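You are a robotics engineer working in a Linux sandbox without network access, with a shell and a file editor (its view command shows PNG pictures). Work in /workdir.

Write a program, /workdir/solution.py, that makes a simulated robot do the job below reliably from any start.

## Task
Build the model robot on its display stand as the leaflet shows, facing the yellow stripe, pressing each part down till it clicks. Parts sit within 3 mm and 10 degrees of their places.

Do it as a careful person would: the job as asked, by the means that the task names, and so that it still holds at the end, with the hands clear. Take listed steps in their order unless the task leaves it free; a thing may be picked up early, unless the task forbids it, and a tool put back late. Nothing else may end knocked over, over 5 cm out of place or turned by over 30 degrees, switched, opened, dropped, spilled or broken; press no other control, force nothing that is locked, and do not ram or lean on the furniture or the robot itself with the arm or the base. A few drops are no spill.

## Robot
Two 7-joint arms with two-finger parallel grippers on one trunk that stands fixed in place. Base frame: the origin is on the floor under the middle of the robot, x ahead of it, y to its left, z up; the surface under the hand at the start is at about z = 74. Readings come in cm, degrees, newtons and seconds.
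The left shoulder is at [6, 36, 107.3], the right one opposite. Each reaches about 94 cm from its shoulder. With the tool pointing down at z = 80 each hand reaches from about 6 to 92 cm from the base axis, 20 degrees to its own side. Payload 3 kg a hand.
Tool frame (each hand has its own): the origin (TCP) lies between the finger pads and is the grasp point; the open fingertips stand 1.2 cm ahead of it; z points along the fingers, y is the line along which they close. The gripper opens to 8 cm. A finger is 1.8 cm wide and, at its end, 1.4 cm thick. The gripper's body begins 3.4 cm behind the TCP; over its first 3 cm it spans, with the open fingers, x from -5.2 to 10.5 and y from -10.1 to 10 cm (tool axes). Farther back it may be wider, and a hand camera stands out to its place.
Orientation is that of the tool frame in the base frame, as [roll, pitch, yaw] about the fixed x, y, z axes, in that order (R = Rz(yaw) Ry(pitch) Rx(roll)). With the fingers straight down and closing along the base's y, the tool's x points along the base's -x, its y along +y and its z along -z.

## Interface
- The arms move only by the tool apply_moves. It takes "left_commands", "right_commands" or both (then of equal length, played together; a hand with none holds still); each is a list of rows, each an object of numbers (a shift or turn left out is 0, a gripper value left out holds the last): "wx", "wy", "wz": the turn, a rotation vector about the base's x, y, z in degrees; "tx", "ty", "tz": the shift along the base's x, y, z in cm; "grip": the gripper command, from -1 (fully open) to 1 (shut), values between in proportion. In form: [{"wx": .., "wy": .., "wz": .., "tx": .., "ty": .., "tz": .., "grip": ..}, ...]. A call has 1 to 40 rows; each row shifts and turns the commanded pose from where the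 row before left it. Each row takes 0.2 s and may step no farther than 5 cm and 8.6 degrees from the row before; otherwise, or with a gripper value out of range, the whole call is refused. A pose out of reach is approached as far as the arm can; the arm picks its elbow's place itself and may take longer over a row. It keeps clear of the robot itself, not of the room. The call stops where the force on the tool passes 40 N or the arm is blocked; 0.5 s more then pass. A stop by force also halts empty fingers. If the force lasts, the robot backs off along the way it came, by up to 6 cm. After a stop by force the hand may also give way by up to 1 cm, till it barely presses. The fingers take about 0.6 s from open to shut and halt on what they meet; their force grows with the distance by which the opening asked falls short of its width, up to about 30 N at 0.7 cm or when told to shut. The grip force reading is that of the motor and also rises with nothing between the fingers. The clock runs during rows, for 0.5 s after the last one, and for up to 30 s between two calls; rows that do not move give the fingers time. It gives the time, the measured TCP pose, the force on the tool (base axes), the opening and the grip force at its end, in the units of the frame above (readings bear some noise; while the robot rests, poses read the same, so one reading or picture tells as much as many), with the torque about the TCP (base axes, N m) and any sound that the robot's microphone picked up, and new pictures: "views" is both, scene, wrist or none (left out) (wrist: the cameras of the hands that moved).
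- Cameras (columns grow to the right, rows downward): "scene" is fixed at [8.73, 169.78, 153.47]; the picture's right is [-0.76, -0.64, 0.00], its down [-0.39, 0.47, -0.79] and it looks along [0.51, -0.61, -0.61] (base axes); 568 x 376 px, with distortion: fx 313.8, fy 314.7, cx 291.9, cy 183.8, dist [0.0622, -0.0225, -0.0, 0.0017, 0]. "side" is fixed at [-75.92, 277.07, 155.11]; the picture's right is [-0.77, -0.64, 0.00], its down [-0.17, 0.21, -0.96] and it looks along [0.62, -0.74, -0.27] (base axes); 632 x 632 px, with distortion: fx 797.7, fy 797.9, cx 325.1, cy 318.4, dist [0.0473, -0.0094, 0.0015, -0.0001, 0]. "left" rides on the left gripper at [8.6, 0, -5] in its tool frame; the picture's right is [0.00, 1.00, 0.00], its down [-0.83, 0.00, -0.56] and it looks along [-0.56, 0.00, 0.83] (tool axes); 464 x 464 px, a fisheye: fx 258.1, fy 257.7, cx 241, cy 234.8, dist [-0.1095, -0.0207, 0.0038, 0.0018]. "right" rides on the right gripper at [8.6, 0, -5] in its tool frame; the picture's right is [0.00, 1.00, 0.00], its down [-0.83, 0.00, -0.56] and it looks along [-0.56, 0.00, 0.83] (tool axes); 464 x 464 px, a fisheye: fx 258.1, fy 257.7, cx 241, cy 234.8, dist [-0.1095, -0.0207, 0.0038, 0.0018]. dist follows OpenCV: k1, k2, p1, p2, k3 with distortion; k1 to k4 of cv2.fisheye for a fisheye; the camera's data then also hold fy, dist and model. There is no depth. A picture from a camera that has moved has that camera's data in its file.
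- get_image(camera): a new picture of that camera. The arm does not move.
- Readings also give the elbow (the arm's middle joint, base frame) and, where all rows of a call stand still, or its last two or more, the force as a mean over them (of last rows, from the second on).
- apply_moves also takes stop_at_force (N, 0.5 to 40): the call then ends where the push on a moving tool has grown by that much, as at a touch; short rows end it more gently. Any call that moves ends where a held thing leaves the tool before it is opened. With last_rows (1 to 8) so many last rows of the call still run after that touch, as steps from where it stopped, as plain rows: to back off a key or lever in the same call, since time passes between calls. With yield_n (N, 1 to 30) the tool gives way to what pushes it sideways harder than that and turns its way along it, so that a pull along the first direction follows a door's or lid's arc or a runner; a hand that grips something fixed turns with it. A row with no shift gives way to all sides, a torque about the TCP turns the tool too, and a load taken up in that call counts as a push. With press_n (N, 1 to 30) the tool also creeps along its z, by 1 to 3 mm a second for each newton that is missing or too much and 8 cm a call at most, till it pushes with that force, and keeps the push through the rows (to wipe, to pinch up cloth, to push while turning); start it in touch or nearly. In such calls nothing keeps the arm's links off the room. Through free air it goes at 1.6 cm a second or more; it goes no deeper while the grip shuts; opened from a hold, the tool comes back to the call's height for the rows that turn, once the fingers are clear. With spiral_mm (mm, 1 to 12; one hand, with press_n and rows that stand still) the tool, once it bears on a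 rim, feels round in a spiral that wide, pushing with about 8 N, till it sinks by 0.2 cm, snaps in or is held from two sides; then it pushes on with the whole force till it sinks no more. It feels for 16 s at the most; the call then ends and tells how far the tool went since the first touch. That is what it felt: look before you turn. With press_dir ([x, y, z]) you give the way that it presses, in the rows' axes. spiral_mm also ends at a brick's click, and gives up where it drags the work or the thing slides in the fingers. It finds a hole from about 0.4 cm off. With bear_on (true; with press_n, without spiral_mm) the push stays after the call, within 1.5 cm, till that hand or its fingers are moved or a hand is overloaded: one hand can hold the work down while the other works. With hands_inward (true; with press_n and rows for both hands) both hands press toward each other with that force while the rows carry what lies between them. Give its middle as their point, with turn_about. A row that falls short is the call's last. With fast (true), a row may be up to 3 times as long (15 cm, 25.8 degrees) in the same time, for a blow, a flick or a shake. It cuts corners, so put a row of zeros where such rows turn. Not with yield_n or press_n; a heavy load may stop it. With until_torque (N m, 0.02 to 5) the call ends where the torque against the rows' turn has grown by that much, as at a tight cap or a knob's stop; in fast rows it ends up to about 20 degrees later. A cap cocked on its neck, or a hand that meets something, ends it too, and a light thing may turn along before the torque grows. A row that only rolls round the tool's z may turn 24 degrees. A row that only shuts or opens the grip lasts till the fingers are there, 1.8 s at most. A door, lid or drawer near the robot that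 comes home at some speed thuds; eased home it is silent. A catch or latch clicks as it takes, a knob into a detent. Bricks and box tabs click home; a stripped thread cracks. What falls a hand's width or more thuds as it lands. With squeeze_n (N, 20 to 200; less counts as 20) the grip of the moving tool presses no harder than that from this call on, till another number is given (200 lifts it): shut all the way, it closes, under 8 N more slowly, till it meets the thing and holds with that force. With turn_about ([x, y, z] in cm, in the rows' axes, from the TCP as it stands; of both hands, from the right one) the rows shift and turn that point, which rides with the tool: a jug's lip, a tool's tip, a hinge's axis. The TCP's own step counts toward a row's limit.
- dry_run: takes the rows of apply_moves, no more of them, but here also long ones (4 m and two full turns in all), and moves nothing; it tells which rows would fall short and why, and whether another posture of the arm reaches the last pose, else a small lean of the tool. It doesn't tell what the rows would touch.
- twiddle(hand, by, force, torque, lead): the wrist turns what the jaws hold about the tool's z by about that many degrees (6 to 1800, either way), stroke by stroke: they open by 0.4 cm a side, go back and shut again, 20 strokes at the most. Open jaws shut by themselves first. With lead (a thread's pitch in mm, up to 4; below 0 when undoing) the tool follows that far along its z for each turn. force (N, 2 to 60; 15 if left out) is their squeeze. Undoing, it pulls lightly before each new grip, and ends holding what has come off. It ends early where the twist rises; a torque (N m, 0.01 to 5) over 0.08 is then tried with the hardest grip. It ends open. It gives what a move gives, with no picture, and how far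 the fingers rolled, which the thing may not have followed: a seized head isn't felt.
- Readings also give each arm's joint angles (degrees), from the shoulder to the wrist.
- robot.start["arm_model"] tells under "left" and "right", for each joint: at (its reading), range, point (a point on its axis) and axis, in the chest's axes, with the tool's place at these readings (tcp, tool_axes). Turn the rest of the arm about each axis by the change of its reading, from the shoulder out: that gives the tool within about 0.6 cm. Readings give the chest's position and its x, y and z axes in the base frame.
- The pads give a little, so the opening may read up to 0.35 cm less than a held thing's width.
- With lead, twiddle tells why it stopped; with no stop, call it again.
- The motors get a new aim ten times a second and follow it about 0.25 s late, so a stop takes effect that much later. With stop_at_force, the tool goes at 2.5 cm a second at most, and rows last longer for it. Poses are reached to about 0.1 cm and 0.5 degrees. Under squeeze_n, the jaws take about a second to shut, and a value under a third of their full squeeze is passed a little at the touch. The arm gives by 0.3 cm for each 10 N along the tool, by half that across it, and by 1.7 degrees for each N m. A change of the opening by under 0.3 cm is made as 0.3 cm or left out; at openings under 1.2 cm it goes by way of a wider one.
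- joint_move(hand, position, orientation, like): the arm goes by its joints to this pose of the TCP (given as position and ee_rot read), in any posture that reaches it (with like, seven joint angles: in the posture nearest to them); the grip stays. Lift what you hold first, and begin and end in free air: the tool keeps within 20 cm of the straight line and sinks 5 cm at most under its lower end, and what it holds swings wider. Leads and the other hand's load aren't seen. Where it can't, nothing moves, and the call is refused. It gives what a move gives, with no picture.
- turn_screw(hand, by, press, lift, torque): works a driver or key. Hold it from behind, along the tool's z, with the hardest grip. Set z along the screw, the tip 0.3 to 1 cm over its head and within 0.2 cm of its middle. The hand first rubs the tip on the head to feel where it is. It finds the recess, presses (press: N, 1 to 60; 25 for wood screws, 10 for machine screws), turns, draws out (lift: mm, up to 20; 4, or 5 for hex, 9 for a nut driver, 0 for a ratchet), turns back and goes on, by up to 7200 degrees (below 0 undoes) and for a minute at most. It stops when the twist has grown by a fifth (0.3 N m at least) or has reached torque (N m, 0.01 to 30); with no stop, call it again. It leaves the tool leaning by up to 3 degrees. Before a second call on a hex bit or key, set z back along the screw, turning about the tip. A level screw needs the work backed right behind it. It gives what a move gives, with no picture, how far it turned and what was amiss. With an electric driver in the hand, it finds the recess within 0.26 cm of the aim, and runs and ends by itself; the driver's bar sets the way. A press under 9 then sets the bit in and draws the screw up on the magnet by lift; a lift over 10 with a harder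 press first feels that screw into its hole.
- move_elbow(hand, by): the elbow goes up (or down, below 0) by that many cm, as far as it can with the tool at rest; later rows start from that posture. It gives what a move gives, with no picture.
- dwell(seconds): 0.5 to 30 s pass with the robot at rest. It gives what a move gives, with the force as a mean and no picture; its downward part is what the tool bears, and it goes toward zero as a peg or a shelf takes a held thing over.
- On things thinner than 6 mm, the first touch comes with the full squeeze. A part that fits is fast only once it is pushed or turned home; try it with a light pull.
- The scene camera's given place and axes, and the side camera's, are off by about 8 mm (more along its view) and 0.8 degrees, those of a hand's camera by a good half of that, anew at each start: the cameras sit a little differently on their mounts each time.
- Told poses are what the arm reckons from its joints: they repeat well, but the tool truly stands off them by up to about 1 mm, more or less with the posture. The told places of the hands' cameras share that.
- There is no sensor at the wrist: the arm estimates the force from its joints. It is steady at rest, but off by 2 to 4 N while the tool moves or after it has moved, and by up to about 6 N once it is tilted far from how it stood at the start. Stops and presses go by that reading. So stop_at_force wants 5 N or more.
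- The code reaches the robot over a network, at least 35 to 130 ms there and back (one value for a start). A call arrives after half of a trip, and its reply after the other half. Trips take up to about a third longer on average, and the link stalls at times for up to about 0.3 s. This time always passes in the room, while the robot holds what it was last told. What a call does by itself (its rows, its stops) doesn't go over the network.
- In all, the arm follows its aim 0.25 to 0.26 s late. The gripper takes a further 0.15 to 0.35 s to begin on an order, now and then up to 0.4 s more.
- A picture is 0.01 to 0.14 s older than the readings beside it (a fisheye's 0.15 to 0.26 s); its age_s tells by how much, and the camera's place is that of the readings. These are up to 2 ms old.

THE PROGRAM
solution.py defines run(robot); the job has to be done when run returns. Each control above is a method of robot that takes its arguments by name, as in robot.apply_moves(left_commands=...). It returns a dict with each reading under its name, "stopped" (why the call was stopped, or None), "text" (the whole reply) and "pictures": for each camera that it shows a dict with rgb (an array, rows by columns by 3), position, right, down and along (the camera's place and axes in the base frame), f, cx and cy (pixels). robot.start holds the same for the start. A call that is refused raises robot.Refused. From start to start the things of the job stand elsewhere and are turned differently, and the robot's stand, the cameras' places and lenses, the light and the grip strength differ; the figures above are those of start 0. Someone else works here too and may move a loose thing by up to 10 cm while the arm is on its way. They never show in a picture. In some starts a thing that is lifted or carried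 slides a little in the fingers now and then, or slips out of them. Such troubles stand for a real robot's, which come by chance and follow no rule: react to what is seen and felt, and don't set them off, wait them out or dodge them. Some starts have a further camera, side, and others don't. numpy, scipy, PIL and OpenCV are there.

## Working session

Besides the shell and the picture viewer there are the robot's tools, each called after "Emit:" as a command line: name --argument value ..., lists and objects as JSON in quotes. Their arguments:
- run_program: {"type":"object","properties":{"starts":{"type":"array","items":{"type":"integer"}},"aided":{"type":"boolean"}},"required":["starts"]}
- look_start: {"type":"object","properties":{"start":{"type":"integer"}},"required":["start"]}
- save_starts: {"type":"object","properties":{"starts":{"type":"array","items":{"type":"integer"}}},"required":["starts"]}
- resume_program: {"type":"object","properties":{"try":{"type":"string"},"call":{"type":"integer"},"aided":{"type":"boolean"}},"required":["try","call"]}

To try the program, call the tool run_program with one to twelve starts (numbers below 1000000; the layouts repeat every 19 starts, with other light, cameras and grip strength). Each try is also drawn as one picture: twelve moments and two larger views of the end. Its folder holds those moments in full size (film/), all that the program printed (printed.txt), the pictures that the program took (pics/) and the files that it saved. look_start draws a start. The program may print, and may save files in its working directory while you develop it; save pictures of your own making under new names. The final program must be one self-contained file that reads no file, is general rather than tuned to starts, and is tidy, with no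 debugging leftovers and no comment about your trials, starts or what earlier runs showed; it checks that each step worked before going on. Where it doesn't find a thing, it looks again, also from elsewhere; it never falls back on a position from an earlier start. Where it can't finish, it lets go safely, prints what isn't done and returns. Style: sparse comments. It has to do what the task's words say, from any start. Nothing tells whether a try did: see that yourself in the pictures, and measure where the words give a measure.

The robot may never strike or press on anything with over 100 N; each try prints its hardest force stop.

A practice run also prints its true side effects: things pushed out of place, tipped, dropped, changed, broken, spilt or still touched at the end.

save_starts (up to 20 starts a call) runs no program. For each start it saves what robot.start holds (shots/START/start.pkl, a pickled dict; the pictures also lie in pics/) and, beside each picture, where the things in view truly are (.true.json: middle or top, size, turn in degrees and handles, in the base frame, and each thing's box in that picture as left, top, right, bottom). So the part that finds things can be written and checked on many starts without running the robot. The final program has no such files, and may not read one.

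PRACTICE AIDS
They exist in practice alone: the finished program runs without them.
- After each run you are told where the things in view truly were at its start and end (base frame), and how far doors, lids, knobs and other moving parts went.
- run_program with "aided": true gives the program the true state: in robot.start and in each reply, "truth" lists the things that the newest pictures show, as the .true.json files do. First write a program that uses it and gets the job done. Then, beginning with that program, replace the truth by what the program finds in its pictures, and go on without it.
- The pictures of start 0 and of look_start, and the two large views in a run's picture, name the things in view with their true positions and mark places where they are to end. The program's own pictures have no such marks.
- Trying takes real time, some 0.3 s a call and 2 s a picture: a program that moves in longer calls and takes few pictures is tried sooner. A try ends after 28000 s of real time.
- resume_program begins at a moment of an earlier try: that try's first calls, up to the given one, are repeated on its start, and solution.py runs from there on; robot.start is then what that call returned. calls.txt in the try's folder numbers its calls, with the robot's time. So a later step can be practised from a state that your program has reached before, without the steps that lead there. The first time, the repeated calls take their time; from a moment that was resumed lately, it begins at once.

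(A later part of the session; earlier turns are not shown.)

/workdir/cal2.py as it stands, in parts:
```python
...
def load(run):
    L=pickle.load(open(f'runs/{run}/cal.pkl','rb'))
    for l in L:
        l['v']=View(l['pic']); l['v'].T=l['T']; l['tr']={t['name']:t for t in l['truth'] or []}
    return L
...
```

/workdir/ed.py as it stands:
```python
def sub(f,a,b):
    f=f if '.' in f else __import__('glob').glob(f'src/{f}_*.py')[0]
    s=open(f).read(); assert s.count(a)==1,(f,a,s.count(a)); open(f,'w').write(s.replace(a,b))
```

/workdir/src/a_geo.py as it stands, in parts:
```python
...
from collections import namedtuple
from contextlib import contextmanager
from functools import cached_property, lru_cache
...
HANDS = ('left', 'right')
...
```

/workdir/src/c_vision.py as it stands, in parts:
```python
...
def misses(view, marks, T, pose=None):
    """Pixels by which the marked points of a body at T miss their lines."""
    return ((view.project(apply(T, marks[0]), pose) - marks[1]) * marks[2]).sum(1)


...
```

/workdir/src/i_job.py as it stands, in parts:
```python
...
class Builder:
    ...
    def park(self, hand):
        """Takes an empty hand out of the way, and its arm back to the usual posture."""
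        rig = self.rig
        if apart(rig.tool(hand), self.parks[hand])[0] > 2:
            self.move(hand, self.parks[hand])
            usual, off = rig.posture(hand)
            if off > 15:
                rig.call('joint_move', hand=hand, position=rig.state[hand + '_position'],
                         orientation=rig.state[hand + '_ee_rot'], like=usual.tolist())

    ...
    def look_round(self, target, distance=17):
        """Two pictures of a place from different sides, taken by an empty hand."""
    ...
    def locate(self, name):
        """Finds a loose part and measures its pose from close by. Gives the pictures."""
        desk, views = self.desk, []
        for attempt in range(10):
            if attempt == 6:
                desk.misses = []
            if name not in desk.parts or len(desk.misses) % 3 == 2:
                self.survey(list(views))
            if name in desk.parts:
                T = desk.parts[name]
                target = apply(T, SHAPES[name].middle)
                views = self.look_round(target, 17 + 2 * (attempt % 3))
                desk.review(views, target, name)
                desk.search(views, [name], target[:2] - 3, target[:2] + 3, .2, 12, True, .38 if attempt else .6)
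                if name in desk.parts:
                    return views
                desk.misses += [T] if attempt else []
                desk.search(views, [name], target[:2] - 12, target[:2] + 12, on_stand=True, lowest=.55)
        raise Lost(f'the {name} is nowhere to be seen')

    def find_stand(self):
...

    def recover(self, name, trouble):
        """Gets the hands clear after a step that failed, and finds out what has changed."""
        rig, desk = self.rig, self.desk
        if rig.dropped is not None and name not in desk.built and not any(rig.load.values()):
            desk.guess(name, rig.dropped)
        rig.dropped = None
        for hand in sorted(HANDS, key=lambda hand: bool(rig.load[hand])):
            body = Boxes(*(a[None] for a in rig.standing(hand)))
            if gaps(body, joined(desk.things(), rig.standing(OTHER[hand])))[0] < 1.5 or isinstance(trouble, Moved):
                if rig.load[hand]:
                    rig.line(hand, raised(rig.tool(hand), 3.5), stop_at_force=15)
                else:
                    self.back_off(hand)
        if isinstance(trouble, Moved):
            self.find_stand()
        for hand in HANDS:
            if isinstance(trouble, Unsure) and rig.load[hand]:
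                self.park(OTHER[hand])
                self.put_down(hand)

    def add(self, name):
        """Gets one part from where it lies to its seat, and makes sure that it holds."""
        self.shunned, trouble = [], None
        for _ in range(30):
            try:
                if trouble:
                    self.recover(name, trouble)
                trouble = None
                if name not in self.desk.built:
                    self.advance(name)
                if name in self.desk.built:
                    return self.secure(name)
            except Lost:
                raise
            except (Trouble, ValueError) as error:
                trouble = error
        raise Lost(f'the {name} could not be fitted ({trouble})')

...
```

```bash
cd /workdir && export OMP_NUM_THREADS=1 && grep -B2 "did not arrive" runs/022_start{95,112}/trace.txt | cut -c1-150; grep -h "ARM NEAR" runs/022*/trace.txt | head; python3 - <<'E'
from ed import sub
sub('i','''                views = self.look_round(target, 17 + 2 * (attempt % 3))
''','''                try:
                    views = self.look_round(target, 17 + 2 * (attempt % 3))
                except NoWay:
                    desk.misses.append(desk.parts.pop(name))
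                    continue
''')
sub('i','''    def recover(self, name, trouble):''','''    def recover(self, name, trouble, stuck):''')
sub('i','''        if isinstance(trouble, Moved):
            self.find_stand()
''','''        for hand in sorted(HANDS, key=lambda hand: bool(rig.load[hand])) if stuck else ():
            with suppress(NoWay):
                self.park(hand)
        if isinstance(trouble, Moved):
            self.find_stand()
''')
sub('i','''        self.shunned, trouble = [], None
        for _ in range(30):
            try:
                if trouble:
                    self.recover(name, trouble)
                trouble = None
''','''        self.shunned, trouble, blocked = [], None, 0
        for _ in range(40):
            try:
                blocked = blocked + 1 if isinstance(trouble, NoWay) else 0
                if trouble:
                    self.recover(name, trouble, blocked > 5)
                trouble = None
''')
sub('i','"""Takes an empty hand out of the way','"""Takes a hand out of the way')
sub('a','import contextmanager','import contextmanager, suppress')
E
cat fake.py | head -60; (python3 fake.py 022_start105 | tail -3 & python3 fake.py 022_start98 | tail -3; wait)
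```

```text
runs/022_start95/trace.txt-[295]   hand_over
runs/022_start95/trace.txt-[298]    elbow left 36 -> 18 tool [0.05 0.1 ] 1s
runs/022_start95/trace.txt:[299]  TROUBLE the left hand did not arrive []
--
runs/022_start95/trace.txt-[962]   hand_over
runs/022_start95/trace.txt-[965]    elbow right 68 -> 15 tool [0.02 0.  ] 2s
runs/022_start95/trace.txt:[966]  TROUBLE the right hand did not arrive []
--
runs/022_start112/trace.txt-[978]   hand_over
runs/022_start112/trace.txt-[981]    elbow right 56 -> 3 tool [0.05 0.1 ] 2s
runs/022_start112/trace.txt:[982]  TROUBLE the right hand did not arrive []
# kinematic stand-in for the robot: exercises planning and control flow without pictures
from dv import *
import i_job
class Kin:
    Refused=KeyError
    def __init__(s,B): s.B=B; s.n=0; s.rows=0; s.pop=(); s.snapped=set(B.desk.built); s.pressing=None
    def dry_run(s,**k): return {'text':''}
    def joint_move(s,hand,**k): return {hand+'_joint angles':s.B.rig.posture(hand)[0]}
    def move_elbow(s,hand,by): s.steps.append('e'); return s.joint_move(hand)
    def apply_moves(s,**k):
        rig=s.B.rig; out={'stopped':None,'text':''}; s.n+=1
        for h in HANDS:
            T=rig.told(h); W=[T]; R=k.get(h+'_commands',()); assert len(R)<=40
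            for r in R:
                t=np.array([r.get(c,0) for c in('tx','ty','tz')]); w=np.array([r.get(c,0) for c in('wx','wy','wz')]); assert norm(t)<5 and norm(w)<8.6,r
                T=frame(Rotation.from_rotvec(w,degrees=True).as_matrix()@T[:3,:3],T[:3,3]+t); s.rows+=1; W.append(T)
                if 'grip' in r: out[h+'_gripper_width']=max((1-r['grip'])*4,s.between.get(h,0))
            out[h+'_position']=T[:3,3]; out[h+'_ee_rot']=Rotation.from_matrix(T[:3,:3]).as_euler('xyz',degrees=True); out[h+'_joint angles']=rig.chain[h].follow(rig.joints(h),np.array(W))[-1]; out[h+'_force']=[0,0,0]
            if rig.load[h]:
                p=apply(inv(s.B.desk.seat(rig.load[h].name))@rig.offset[h]@T,rig.load[h].pose[:3,3])
                if norm(p[:2])<.5 and p[2]<.2: out[h+'_force']=[0,0,(.2-p[2])*200]
        return out
def faked(B,verbose=True):
    K=B.rig.robot=Kin(B); K.between={}; rig=B.rig; say=print if verbose else lambda *a,**k:None; K.steps=[]
    rig.look=lambda h:None; B.inspect=lambda *a:None; B.follow_stand=lambda *a:None; B.sits=lambda n:True
    def locate(n): B.look_round(apply(B.desk.parts[n],SHAPES[n].middle)); return []
    def look(h):
        class V: eye=(rig.tool(h)@rig.mount[h])[:3,3]
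        return V
    rig.look=look; B.locate=locate
    i_job.fit=lambda v,s,T,*a,**k:T; i_job.likeness=lambda *a:Likeness(1,1)
    def seize(h,n,T,g,w): K.between[h]=w; Builder.seize(B,h,n,T,g,w); K.between[h]=0
    B.seize=seize
    def press(h,idle,brace):
        Builder.press_home(B,h,idle,brace); n=rig.load[h] and rig.load[h].name; rig.heard+=('snap',)+('pop',)*(n in K.pop); K.steps.append(f"[{h[0]}{'' if not brace else '^' if brace.sense>0 else 'v'}]")
    B.press_home=press
    for m in('lay','hand_over','put_down','poke','recover'):
        setattr(B,m,lambda *a,m=m:(K.steps.append(m+(':'+str(a[-1]) if m in('poke','recover') else '')),getattr(Builder,m)(B,*a))[1])
    return K
if __name__=='__main__':
    B=state(sys.argv[1],min(states(sys.argv[1]))); K=faked(B); K.pop=('red guard',)
    for n in SEATS:
        t=time.time(); K.steps=[]; r=K.rows
        try: B.add(n)
        except Lost as e: print(e,K.steps[:6]); B.desk.built+=(n,); B.desk.parts.pop(n,0); B.rig.load=dict.fromkeys(HANDS); continue
        print(n,*K.steps,f'{time.time()-t:.0f}s',K.rows-r,end=' | ',flush=True)
    B.withdraw(); print(B.silent,B.unheard)Traceback (most recent call last):
  File "/workdir/fake.py", line 44, in <module>
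    try: B.add(n)
         ~~~~~^^^
  File "/workdir/src/i_job.py", line 451, in add
    self.advance(name)
    ~~~~~~~~~~~~^^^^^^
  File "/workdir/src/i_job.py", line 410, in advance
    return self.fetch(name)
           ~~~~~~~~~~^^^^^^
  File "/workdir/src/i_job.py", line 183, in fetch
    if likeness([view], shape, T, bodies).quality < .3:
       ~~~~~~~~^^^^^^^^^^^^^^^^^^^^^^^^^^
  File "/workdir/fake.py", line 31, in <lambda>
    i_job.fit=lambda v,s,T,*a,**k:T; i_job.likeness=lambda *a:Likeness(1,1)
                                                              ~~~~~~~~^^^^^
TypeError: Likeness.__new__() missing 1 required positional argument: 'size'
Traceback (most recent call last):
  File "/workdir/fake.py", line 44, in <module>
    try: B.add(n)
         ~~~~~^^^
  File "/workdir/src/i_job.py", line 451, in add
    self.advance(name)
    ~~~~~~~~~~~~^^^^^^
  File "/workdir/src/i_job.py", line 410, in advance
    return self.fetch(name)
           ~~~~~~~~~~^^^^^^
  File "/workdir/src/i_job.py", line 183, in fetch
    if likeness([view], shape, T, bodies).quality < .3:
       ~~~~~~~~^^^^^^^^^^^^^^^^^^^^^^^^^^
  File "/workdir/fake.py", line 31, in <lambda>
    i_job.fit=lambda v,s,T,*a,**k:T; i_job.likeness=lambda *a:Likeness(1,1)
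                                                              ~~~~~~~~^^^^^
TypeError: Likeness.__new__() missing 1 required positional argument: 'size'
```

```bash
cd /workdir && wc -l src/*.py && cat fake.py && cat fuzz.py
```

```text
   128 src/a_geo.py
   185 src/b_shapes.py
   396 src/c_vision.py
   452 src/d_arm.py
   153 src/e_desk.py
   389 src/f_plan.py
    84 src/g_bearings.py
    62 src/h_push.py
   490 src/i_job.py
  2339 total
# kinematic stand-in for the robot: exercises planning and control flow without pictures
from dv import *
import i_job
class Kin:
    Refused=KeyError
    def __init__(s,B): s.B=B; s.n=0; s.rows=0; s.pop=(); s.snapped=set(B.desk.built); s.pressing=None
    def dry_run(s,**k): return {'text':''}
    def joint_move(s,hand,**k): return {hand+'_joint angles':s.B.rig.posture(hand)[0]}
    def move_elbow(s,hand,by): s.steps.append('e'); return s.joint_move(hand)
    def apply_moves(s,**k):
        rig=s.B.rig; out={'stopped':None,'text':''}; s.n+=1
        for h in HANDS:
            T=rig.told(h); W=[T]; R=k.get(h+'_commands',()); assert len(R)<=40
            for r in R:
                t=np.array([r.get(c,0) for c in('tx','ty','tz')]); w=np.array([r.get(c,0) for c in('wx','wy','wz')]); assert norm(t)<5 and norm(w)<8.6,r
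                T=frame(Rotation.from_rotvec(w,degrees=True).as_matrix()@T[:3,:3],T[:3,3]+t); s.rows+=1; W.append(T)
                if 'grip' in r: out[h+'_gripper_width']=max((1-r['grip'])*4,s.between.get(h,0))
            out[h+'_position']=T[:3,3]; out[h+'_ee_rot']=Rotation.from_matrix(T[:3,:3]).as_euler('xyz',degrees=True); out[h+'_joint angles']=rig.chain[h].follow(rig.joints(h),np.array(W))[-1]; out[h+'_force']=[0,0,0]
            if rig.load[h]:
                p=apply(inv(s.B.desk.seat(rig.load[h].name))@rig.offset[h]@T,rig.load[h].pose[:3,3])
                if norm(p[:2])<.5 and p[2]<.2: out[h+'_force']=[0,0,(.2-p[2])*200]
        return out
def faked(B,verbose=True):
    K=B.rig.robot=Kin(B); K.between={}; rig=B.rig; say=print if verbose else lambda *a,**k:None; K.steps=[]
    rig.look=lambda h:None; B.inspect=lambda *a:None; B.follow_stand=lambda *a:None; B.sits=lambda n:True
    def locate(n): B.look_round(apply(B.desk.parts[n],SHAPES[n].middle)); return []
    def look(h):
        class V: eye=(rig.tool(h)@rig.mount[h])[:3,3]
        return V
    rig.look=look; B.locate=locate
    i_job.fit=lambda v,s,T,*a,**k:T; i_job.likeness=lambda *a:Likeness(1,1)
    def seize(h,n,T,g,w): K.between[h]=w; Builder.seize(B,h,n,T,g,w); K.between[h]=0
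    B.seize=seize
    def press(h,idle,brace):
        Builder.press_home(B,h,idle,brace); n=rig.load[h] and rig.load[h].name; rig.heard+=('snap',)+('pop',)*(n in K.pop); K.steps.append(f"[{h[0]}{'' if not brace else '^' if brace.sense>0 else 'v'}]")
    B.press_home=press
    for m in('lay','hand_over','put_down','poke','recover'):
        setattr(B,m,lambda *a,m=m:(K.steps.append(m+(':'+str(a[-1]) if m in('poke','recover') else '')),getattr(Builder,m)(B,*a))[1])
    return K
if __name__=='__main__':
    B=state(sys.argv[1],min(states(sys.argv[1]))); K=faked(B); K.pop=('red guard',)
    for n in SEATS:
        t=time.time(); K.steps=[]; r=K.rows
        try: B.add(n)
        except Lost as e: print(e,K.steps[:6]); B.desk.built+=(n,); B.desk.parts.pop(n,0); B.rig.load=dict.fromkeys(HANDS); continue
        print(n,*K.steps,f'{time.time()-t:.0f}s',K.rows-r,end=' | ',flush=True)
    B.withdraw(); print(B.silent,B.unheard)
from fake import *
def case(seed):
    rng=np.random.default_rng(seed); run=rng.choice(['020_start59','019_start38','019_start41','019_start42','019_start43'])
    B=state(run,min(states(run))); d=B.desk; names=list(SEATS); k=rng.integers(13); n=names[k]
    D=shift([rng.uniform(57,77)-d.stand[0,3],rng.uniform(-10,10)-d.stand[1,3],0])
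    d.stand,d.mat,d.fixtures=D@d.stand,D@d.mat,Boxes(D@d.fixtures.pose,d.fixtures.half); B.rig.mat=d.mat; B.parks={h:shift(d.mat[:3,3]+(-10,SIDE[h]*41,28))@DOWN for h in HANDS}
    d.built=tuple(names[:k]); d.parts={m:D@T for m,T in d.parts.items() if m in names[k+1:]}; B.rig.heard=('snap',)*k; B.unheard=0
    for h in HANDS: B.rig.state.update({h+'_position':B.parks[h][:3,3],h+'_ee_rot':[180,0,180],h+'_joint angles':B.rig.chain[h].inverse(B.parks[h][None])[0][0]})
    while True:
        R=rests(n,-5 if n=='beacon' else 4); r=rng.integers(len(R)); p=np.array([rng.uniform(-11,10),rng.uniform(-40,40),.02]); T=d.mat@shift(p)@turn(Z,rng.uniform(0,360))@R[r]
        if gaps(boxes(SHAPES[n].bounds,raised(T,.3)[None]),d.obstacles())[0]>.05: break
    d.parts[n]=T
    return B,n,f'{seed} {n} stand {d.stand[:2,3].round()} at {p[:2].round()} up {R[r][2,:3].round(1)}'
if __name__=='__main__':
    for seed in eval(sys.argv[1]):
        B,n,text=case(seed); K=faked(B); t=time.time(); count=[0]; adv=B.advance
        def advance(name):
            count[0]+=1
            if count[0]>10: raise Lost('many')
            adv(name)
        B.advance=advance
        try: B.add(n); B.withdraw(); res='ok' if not B.silent else 'SILENT'
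        except Lost as e: res='LOST'
        print(res,text,*K.steps,f'{time.time()-t:.0f}s',flush=True)
```

```bash
cd /workdir && export OMP_NUM_THREADS=1 && sed -i 's/Likeness(1,1)/Likeness(1,1,1)/; s/print(B.silent,B.unheard)/print(B.doubts)/' fake.py && sed -i "s/str(a\[-1\]) if m in('poke','recover')/str(a[1 if m=='recover' else -1]) if m in('poke','recover')/" fake.py && sed -i "s/; B.unheard=0//; s/'ok' if not B.silent else 'SILENT'/'ok'/" fuzz.py && cat src/i_job.py
```

```text
from h_push import *


# ---------------------------------------------------------------- building

class Builder:
    def __init__(self, rig):
        self.rig, self.shunned, self.surveys = rig, [], 0
        self.doubts, self.pops = {}, 0  # how much each joint is suspected of being loose; how many came apart
        self.desk, self.parks, views = get_bearings(rig)
        self.sort_out(views, 0)

    def planner(self, name):
        return Planner(self.rig, self.desk, name, self.parks, self.shunned)

    @contextmanager
    def trying(self, hand, tool):
        """Makes later plans shun a tool pose at which a step fails."""
        try:
            yield
        except Trouble as trouble:
            if self.rig.dropped is None and not isinstance(trouble, Moved):
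                self.shunned.append((hand, tool))
            raise

    # moving about

    def move(self, hand, goal):
        self.rig.travel(hand, goal, self.desk.obstacles())

    def park(self, hand):
        """Takes a hand out of the way, and its arm back to the usual posture."""
        rig = self.rig
        if apart(rig.tool(hand), self.parks[hand])[0] > 2:
            self.move(hand, self.parks[hand])
            usual, off = rig.posture(hand)
            if off > 15:
                rig.call('joint_move', hand=hand, position=rig.state[hand + '_position'],
                         orientation=rig.state[hand + '_ee_rot'], like=usual.tolist())

    def back_off(self, hand):
        self.rig.line(hand, backed(self.rig.tool(hand), BACK + .5), stop_at_force=15)

    def let_go(self, hand):
        self.rig.load[hand] = None
        self.rig.grip(hand, self.rig.width(hand) + SLACK + .1)
        self.back_off(hand)

    # looking for things

    def sort_out(self, views, margin):
        desk = self.desk
        names = [name for name in SEATS if name not in desk.built]
        desk.search(views, names, desk.mat[:2, 3] - (16.5, 49 + margin), desk.mat[:2, 3] + (14.6 + margin, 49 + margin),
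                    on_stand=margin > 0, lowest=.3)

    def survey(self, views):
        """Adds pictures of the whole desk to the given ones, and looks anew for all loose parts."""
        self.surveys += 1
        for hand in HANDS:
            self.park(OTHER[hand])
            self.rig.grip(hand, 8)
            views += overlook(self.rig, hand, self.desk.mat[:3, 3], self.desk.obstacles(), self.surveys)
        self.sort_out(views, 7)

    def look_round(self, target, distance=17):
        """Two pictures of a place from different sides, taken by an empty hand."""
        rig, views = self.rig, []
        hand = min(HANDS, key=lambda hand: (bool(rig.load[hand]), SIDE[hand] * (self.desk.mat[1, 3] / 2 - target[1])))
        if not rig.load[OTHER[hand]]:
            self.park(OTHER[hand])
        if rig.posture(hand)[1] > 40:
            self.park(hand)
        rig.grip(hand, 8)
        for _ in range(2):
            poses, sight, cost = rig.stances(hand, target, distance, (25, 40), self.desk.obstacles())
            for view in views:
                cost += np.maximum(55 - angle(target - view.eye, sight), 0) / 8
            rig.take(hand, poses, cost, self.desk.obstacles())
            views.append(rig.look(hand))
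        return views

    def locate(self, name):
        """Finds a loose part and measures its pose from close by. Gives the pictures."""
        desk, views = self.desk, []
        for attempt in range(10):
            if attempt == 6:
                desk.misses = []
            if name not in desk.parts or len(desk.misses) % 3 == 2:
                self.survey(list(views))
            if name in desk.parts:
                T = desk.parts[name]
                target = apply(T, SHAPES[name].middle)
                try:
                    views = self.look_round(target, 17 + 2 * (attempt % 3))
                except NoWay:
                    desk.misses.append(desk.parts.pop(name))
                    continue
                desk.review(views, target, name)
                desk.search(views, [name], target[:2] - 3, target[:2] + 3, .2, 12, True, .38 if attempt else .6)
                if name in desk.parts:
                    return views
                desk.misses += [T] if attempt else []
                desk.search(views, [name], target[:2] - 12, target[:2] + 12, on_stand=True, lowest=.55)
        raise Lost(f'the {name} is nowhere to be seen')

    def find_stand(self):
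        desk = self.desk
        for distance in (30, 36, 42):
            views = self.look_round(desk.stand[:3, 3], distance)
            stand = spot_stand(views, desk.stand[:2, 3] - 12, desk.stand[:2, 3] + 12, model(desk.built))
            if stand is not None:
                stand = placed(turn(Z, heading(stand)), [*stand[:2, 3], MAT_TOP + 1.4])
                desk.stand = fit(views, model(desk.built), stand, slack=ON_MAT)
                return
        raise Lost('the model no longer stands on the mat')

    def follow_stand(self, view, hand):
        """Refits the stand's pose by the model in a picture."""
        desk, shape = self.desk, model(self.desk.built)
        bodies = [(SHAPES[self.rig.load[hand].name], self.rig.part(hand))] if self.rig.load[hand] else []
        for reaches in ((5, 3, 2, 1.5), (20, 14, 10, 7, 5, 3, 2, 1.5)):
            stand = fit([view], shape, desk.stand, reaches, bodies, ON_MAT)
            if likeness([view], shape, stand, bodies).quality > .45:
                desk.stand = stand
                return
        raise Moved('the stand is not where it was')

    def inspect(self, hand, views):
        """Refits the held part's pose in the hand; it may have slid or turned between the pads."""
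        rig, load = self.rig, self.rig.load[hand]
        shape, tool, bodies = SHAPES[load.name], rig.tool(hand), [(model(self.desk.built), self.desk.stand)]
        prior, fits = tool @ load.pose, []
        for degrees, sink in ((0, 0), (0, .5), (14, 0), (-14, 0), (0, 1.1), (30, .3), (-30, .3)):
            T = shift(-sink * Z) @ tool @ turn(Y, degrees) @ load.pose
            T = fit(views, shape, T, (9, 6, 4, 3, 2, 1.5), bodies, (.15, .2, .3, 4, 12, 4), tool)
            quality = likeness(views, shape, T, bodies).quality
            fits.append((quality - .04 * bool(fits) - min(apart(T, prior)[1] / 100, .25), quality, T))
            if fits[0][1] > .7 and alike(load.name, fits[0][2], prior, .25, 4):
                break
        _, quality, T = max(fits, key=lambda f: f[0])
        if quality < .3:
            raise Unsure(f'the {load.name} does not sit in the {hand} hand as expected')
        near = alike(load.name, T, prior, .25, 4)
        unmoved = fit(views, shape, T if near else prior, (2, 1.5), bodies, (.04, .2, .04, 1, 3, 1), tool, prior)
        if near or likeness(views, shape, unmoved, bodies).quality > max(quality - .1, .5):
            T = unmoved
        rig.load[hand] = load._replace(pose=inv(tool) @ T)

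    # handling a part

    def seize(self, hand, name, T, grasp, width):
        """From just behind the grasp, takes hold of the part at T."""
        rig, tool = self.rig, T @ grasp
        rig.line(hand, backed(tool, BACK - .5))
        if rig.line(hand, tool, .5, stop_at_force=10):
            rig.settle(hand, tool)
            pose, opening = inv(rig.tool(hand)) @ T, rig.grip(hand, 0)
            square = squared(name, pose, opening)
            if max(min(width, square.width) - .7, EMPTY) < opening < width + .4:
                rig.load[hand] = Load(name, inv(square.pose), opening)
                return
            rig.grip(hand, width + SLACK)
        self.shunned.append((hand, tool))
        rig.line(hand, backed(tool))
        raise Trouble(f'the {hand} hand did not get hold of the {name}')

    def fetch(self, name):
        rig, desk, shape = self.rig, self.desk, SHAPES[name]
        views = self.locate(name)
        T, planner = desk.parts[name], self.planner(name)
        pick = planner.from_rest(T)[1] or planner.askew(T)
        desk.misses.append(T)
        if not pick:
            raise Trouble(f'no grasp reaches the {name}')
        hand, grasp = pick.hand, inv(T) @ pick.tool
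        self.park(OTHER[hand])
        rig.grip(hand, pick.width + SLACK)
        with self.trying(hand, pick.tool):
            self.move(hand, backed(pick.tool))
        view, bodies = rig.look(hand), desk.bodies(T[:3, 3], name)
        T = fit(views + [view], shape, T, (3, 2, 1.5), bodies, (.3, .3, .1, 3, 3, 5))
        if likeness([view], shape, T, bodies).quality < .3:
            raise Trouble(f'the {name} is no longer where it was')
        self.seize(hand, name, T, grasp, pick.width)
        del desk.parts[name]
        desk.misses = []
        rig.line(hand, raised(rig.tool(hand), 3), 1., stop_at_force=15)
        self.inspect(hand, [rig.look(hand)])

    def lay(self, hand, plan):
        rig, name = self.rig, self.rig.load[hand].name
        lying = plan.tool @ rig.load[hand].pose
        self.move(hand, raised(plan.tool, 3))
        self.inspect(hand, [rig.look(hand)])
        tool = rig.tool(hand)
        lowest = min(apply(rig.part(hand), SHAPES[name].corners)[:, 2].min() - .03,
                     bottom(gripper(tool, rig.width(hand), SLACK)) - .15)
        rig.line(hand, raised(tool, MAT_TOP - lowest), .4, stop_at_force=8)
        self.let_go(hand)
        self.desk.parts[name] = lying

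    def put_down(self, hand):
        """Sets a part down by touch where there is room, however it sits in the hand."""
        rig, name = self.rig, self.rig.load[hand].name
        planner, tool = self.planner(name), rig.tool(hand)
        level = placed(tool if angle(tool[:3, 2], -Z) < 48 else DOWN, 2.5 * Z)
        tools = np.array([shift(spot) @ turn(Z, yaw) @ level for spot in planner.free_spots(hand) for yaw in range(0, 360, 30)])
        cost = planner.strain(hand, tools, np.full(len(tools), rig.width(hand)), 3) + norm(tools[:, :3, 3] - tool[:3, 3]) / 20
        rig.take(hand, raised(tools, 2 * SHAPES[name].radius - 1), cost, self.desk.obstacles())
        tool = rig.tool(hand)
        rig.line(hand, raised(tool, MAT_TOP + .2 - bottom(gripper(tool, rig.width(hand), SLACK))), .25, stop_at_force=6)
        self.desk.guess(name, rig.part(hand))
        self.let_go(hand)

    def hand_over(self, giver, plan):
        rig, taker, name = self.rig, OTHER[giver], self.rig.load[giver].name
        grasp, width = plan.next_grasp.pose, plan.next_grasp.width
        planned = rig.load[giver].pose
        self.move(giver, plan.tool)
        self.inspect(giver, [rig.look(giver)])
        if not alike(name, planned, rig.load[giver].pose, .3, 6):
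            return
        rig.grip(taker, width + SLACK)
        self.move(taker, backed(rig.part(giver) @ grasp))
        self.inspect(giver, [rig.look(giver), rig.look(taker)])
        if not alike(name, planned, rig.load[giver].pose, .4, 8):
            return
        self.seize(taker, name, rig.part(giver), grasp, width)
        self.let_go(giver)
        self.inspect(taker, [rig.look(taker), rig.look(giver)])

    # fitting a part

    def seat(self, hand, plan):
        rig, desk, name = self.rig, self.desk, self.rig.load[hand].name
        planned = rig.load[hand].pose
        turned = inv(desk.seat(name)) @ plan.tool @ planned

        def above(height, aside=0):
            return desk.seat(name) @ shift(aside + height * Z) @ turned @ inv(rig.load[hand].pose)

        def clearance(height, aside, cap):
            tools = above(height, aside).reshape(-1, 4, 4)
            return gaps(joined(boxes(SHAPES[name].bounds, tools @ planned), gripper(tools, rig.width(hand))), desk.things(), cap)

        hover = next((height for height in np.arange(4.5, 12, 1.5) if clearance(height, 0, 2.)[0] > 1.5), 4.5)
        heights = np.linspace(PEG + .8, hover, 8)[:, None]
        wide = max(lattice((0, -.4, .4), (0, -.4, .4), [0]), key=lambda by: clearance(heights, by, .6).min() - .2 * norm(by))
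        self.move(hand, above(hover, wide))
        brace = self.ready_brace(hand, name, plan.tool)
        for height, aside in ((PEG + .8, wide), (PEG + .35, 0)):
            view = rig.look(hand)
            self.inspect(hand, [view])
            self.follow_stand(view, hand)
            gap = self.off_seat(hand)[2]
            if not alike(name, planned, rig.load[hand].pose, .4, 8):
                rig.line(hand, raised(rig.tool(hand), max(hover - gap, .5)))
                return
            if apart(rig.tool(hand), above(gap, aside))[0] > .15:
                rig.line(hand, above(gap, aside))
            if not rig.line(hand, above(height, aside), .5, stop_at_force=10):
                raise Trouble(f'the {name} meets something on its way down')
        idle, heard = rig.force(hand), rig.heard
        self.find_peg(hand, above, idle)
        try:
            if rig.heard == heard and (brace or lever(name) < UNBRACED):
                self.press_home(hand, idle, brace)
        finally:
            if rig.heard != heard or name not in SNUG or rig.load[hand] and self.off_seat(hand)[2] < SUNK:
                desk.built += (name,)
                self.doubts = {**dict.fromkeys(self.doubts, .4), name: .3 if rig.snapped(heard) else 1}
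                self.let_go(hand)
        if name not in desk.built:
            raise Trouble(f'the {name} does not go down on its peg')

    def off_seat(self, hand):
        return apply(inv(self.desk.seat(self.rig.load[hand].name)), self.rig.part(hand)[:3, 3])

    def find_peg(self, hand, above, idle):
        """Feels about over the peg with light touches till the held part sinks onto it."""
        rig, (name, pose, width) = self.rig, self.rig.load[hand]
        firm, touches, top = 50 / max(lever(name), 4.5), np.zeros((0, 3)), PEG
        for _ in range(20):
            rig.settle(hand, above(top + .22, next_probe(touches)), pose[:3, 3], .045)
            push = Push(rig, hand, {hand: idle})
            push.bear(TOUCH, PEG + .5, .35 * firm)
            if .07 < top - self.off_seat(hand)[2] < .44:
                push.bear(.8 * firm, PEG + .5, .35 * firm)
            touches = np.vstack([touches, self.off_seat(hand)])
            height = touches[-1, 2]
            if -.25 < height < top - (.16 if name in SNUG else .33) and rig.heard == push.heard:
                return
            push.ease()
            if rig.snapped(push.heard):
                return
            if height < 0 or rig.heard != push.heard:
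                break
            if len(touches) == 3 and touches[:, 2].min() > PEG + .25:
                # The part hangs lower than it seemed, so it is also farther along the camera's line of sight.
                sight = unit(rig.part(hand)[:3, 3] - (rig.tool(hand) @ rig.mount[hand])[:3, 3])
                error = (touches[:, 2].min() - PEG) * np.r_[.7 * sight[:2], -1]
                rig.load[hand] = Load(name, inv(rig.tool(hand)) @ shift(error) @ rig.part(hand), width)
                touches += error @ self.desk.stand[:3, :3]
            top = np.clip(np.median(touches[:, 2]), PEG, PEG + .25)
        raise Trouble(f'the {name} does not find its peg')

    def at_brace(self, brace, gap=.5):
        return raised(self.desk.stand @ brace.pose, -gap * brace.sense)

    def ready_brace(self, hand, name, tool):
        """Where a push from this pose needs a brace, brings the other hand's shut fingers before one."""
        if name not in BRACES:
            return None
        rig, helper, planner = self.rig, OTHER[hand], self.planner(name)
        cost = planner.bracing(hand, tool[None], np.array([rig.width(hand)]))[0]
        rig.grip(helper, 0)
        for i in np.argsort(cost)[:min(np.isfinite(cost).sum(), 5)]:
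            brace = planner.braces[helper].pick(i)
            try:
                self.move(helper, backed(self.at_brace(brace)))
            except NoWay:
                self.shunned.append((helper, self.at_brace(brace)))
                continue
            rig.look(helper)
            return brace
        return None

    def press_home(self, hand, idle, brace):
        """From a light touch, pushes harder till something clicks."""
        rig, helper, idle = self.rig, OTHER[hand], {hand: idle}
        if brace:
            rig.line(helper, backed(self.at_brace(brace), BACK - .5))
            if not rig.line(helper, self.at_brace(brace), .4, stop_at_force=7):
                self.shunned.append((helper, self.at_brace(brace)))
                raise Trouble(f'the {helper} hand meets something on its way to the brace')
            rig.line(helper, self.at_brace(brace, .2))
            idle[helper] = rig.force(helper)
        push = Push(rig, hand, idle)
        try:
            push.bear(FULL, .8, brace=brace)
        finally:
            push.ease()
        if brace:
            rig.line(helper, self.at_brace(brace))
            self.back_off(helper)

    def poke(self, name):
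        """Presses with shut fingers on the model's top over a part's socket."""
        rig, desk, planner = self.rig, self.desk, self.planner(name)
        spots = pokes(name, desk.built)
        cost = [planner.pressing(hand, desk.stand @ spots, np.full(len(spots), -SLACK), 4.5) for hand in HANDS]
        cost = cost + np.sqrt(angle(spots[:, :3, 2], -Z)) / 2
        side, i = np.unravel_index(cost.argmin(), cost.shape)
        hand, tool = HANDS[side], desk.stand @ spots[i]
        if cost[side, i] == np.inf:
            return
        self.park(OTHER[hand])
        rig.grip(hand, 0)
        with self.trying(hand, tool):
            self.move(hand, backed(tool))
            brace = self.ready_brace(hand, name, tool)
            if not brace and lever(name) > UNBRACED:
                raise NoWay(f'the model cannot be braced for the {name}')
            self.follow_stand(rig.look(hand), hand)
            rig.line(hand, backed(desk.stand @ spots[i], BACK - .5))
            rig.line(hand, desk.stand @ spots[i], .3, stop_at_force=7)
            idle = np.minimum(rig.force(hand), 4)
            Push(rig, hand, {hand: idle}).bear(TOUCH, 1.5, 2.5)
            self.press_home(hand, idle, brace)
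        self.back_off(hand)

    def sits(self, name):
        """Whether the part that was put on last is seen on its seat."""
        desk, shape, rest = self.desk, SHAPES[name], model(self.desk.built[:-1])
        views = self.look_round(apply(desk.seat(name), shape.middle), 19)
        desk.stand = fit(views, rest, desk.stand, (10, 7, 5, 3, 2), [(shape, desk.seat(name))], ON_MAT)
        T = fit(views, shape, raised(desk.seat(name), .15), (5, 3, 2, 1.5), [(rest, desk.stand)], (.1, .1, .2, 3, 3, 3))
        return likeness(views, shape, T, [(rest, desk.stand)]).quality > .35

    def secure(self, name):
        """If the clicks heard do not add up, looks for the part and presses on the joints that may be loose."""
        rig, desk, doubts = self.rig, self.desk, self.doubts
        if rig.clicks() < len(desk.built) and not self.sits(name):
            desk.built = desk.built[:-1]
            del doubts[name]
            desk.guess(name, desk.seat(name))
            raise Trouble(f'the {name} has come off again')
        for _ in range(12):
            if rig.heard.count('pop') > self.pops:
                self.pops = rig.heard.count('pop')
                for joint, doubt in (('green arm', .2), ('red arm', .2), (name, .7), ('waist', 2)):
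                    if joint in desk.built:
                        doubts[joint] = max(doubts.get(joint, 0), doubt)
            if rig.clicks() >= len(desk.built):
                doubts.clear()
            if max(doubts.values(), default=0) < .15:
                return
            joint = max(doubts, key=doubts.get)
            doubts[joint] *= .8
            self.poke(joint)
            doubts[joint] *= .4

    # the whole job

    def advance(self, name):
        """Takes the next step that brings a part toward its seat."""
        hand = next((hand for hand in HANDS if self.rig.load[hand]), None)
        if hand is None:
            return self.fetch(name)
        self.park(OTHER[hand])
        plan = self.planner(name).from_hand(hand)
        if not plan.step:
            return self.put_down(hand)
        with self.trying(hand, plan.tool):
            {'seat': self.seat, 'pass': self.hand_over, 'lay': self.lay}[plan.step](hand, plan)

    def recover(self, name, trouble, stuck):
        """Gets the hands clear after a step that failed, and finds out what has changed."""
        rig, desk = self.rig, self.desk
        if rig.dropped is not None and name not in desk.built and not any(rig.load.values()):
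            desk.guess(name, rig.dropped)
        rig.dropped = None
        for hand in sorted(HANDS, key=lambda hand: bool(rig.load[hand])):
            body = Boxes(*(a[None] for a in rig.standing(hand)))
            if gaps(body, joined(desk.things(), rig.standing(OTHER[hand])))[0] < 1.5 or isinstance(trouble, Moved):
                if rig.load[hand]:
                    rig.line(hand, raised(rig.tool(hand), 3.5), stop_at_force=15)
                else:
                    self.back_off(hand)
        for hand in sorted(HANDS, key=lambda hand: bool(rig.load[hand])) if stuck else ():
            with suppress(NoWay):
                self.park(hand)
        if isinstance(trouble, Moved):
            self.find_stand()
        for hand in HANDS:
            if isinstance(trouble, Unsure) and rig.load[hand]:
                self.park(OTHER[hand])
                self.put_down(hand)

    def add(self, name):
        """Gets one part from where it lies to its seat, and makes sure that it holds."""
        self.shunned, trouble, blocked = [], None, 0
        for _ in range(40):
            try:
                blocked = blocked + 1 if isinstance(trouble, NoWay) else 0
                if trouble:
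                    self.recover(name, trouble, blocked > 5)
                trouble = None
                if name not in self.desk.built:
                    self.advance(name)
                if name in self.desk.built:
                    return self.secure(name)
            except Lost:
                raise
            except (Trouble, ValueError) as error:
                trouble = error
        raise Lost(f'the {name} could not be fitted ({trouble})')

    def withdraw(self):
        """Sets down whatever is still held and takes both hands clear."""
        for hand in 2 * sorted(HANDS, key=lambda hand: bool(self.rig.load[hand])):
            try:
                if self.rig.load[hand]:
                    self.put_down(hand)
                self.park(hand)
            except Trouble as trouble:
                print(f'While withdrawing: {trouble}.')


def run(robot):
    rig, builder = Rig(robot), None
    for _ in range(3):
        try:
            builder = builder or Builder(rig)
        except Trouble as trouble:
            print(f'Looking again: {trouble}.')
    if builder is None:
        print('Nothing is built: the stand and the mat could not be made out.')
        return
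    try:
        for name in SEATS:
            builder.add(name)
    except Lost as trouble:
        print(f'Cannot go on: {trouble}.')
    builder.withdraw()
    missing = [name for name in SEATS if name not in builder.desk.built]
    print('Not fitted: ' + ', '.join(missing) + '.' if missing else 'All parts are on the model.')
    if rig.clicks() < len(builder.desk.built):
        print(f'Not heard to click home: {len(builder.desk.built) - rig.clicks()} of the joints.')
```

```bash
cd /workdir && export OMP_NUM_THREADS=1 && (timeout 560 python3 fake.py 022_start105 > /tmp/f1.txt 2>&1 & timeout 560 python3 fake.py 022_start98 > /tmp/f2.txt 2>&1; wait); cat /tmp/f1.txt; echo; cat /tmp/f2.txt
```

```text
green leg hand_over [r] 6s 276 | red leg hand_over [r] 3s 244 | waist [l] 3s 185 | chest [l] 2s 194 | backpack hand_over e [r] 5s 297 | green arm [rv] 8s 249 | 
green leg hand_over [l] 4s 232 | red leg hand_over [r] 4s 247 | waist [r] 3s 195 | chest [l] 2s 154 | backpack hand_over e [r] 4s 262 | green arm [rv] 7s 260 | red arm lay hand_over [lv] 46s 502 | head hand_over e [l] 8s 290 | beacon [r] 7s 173 | green guard [rv] 7s 269 | red guard [l^] poke:waist [r] 11s 379 | mallet lay e hand_over e [l^] 66s 652 | shield hand_over [l^] 12s 409 | {}
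```

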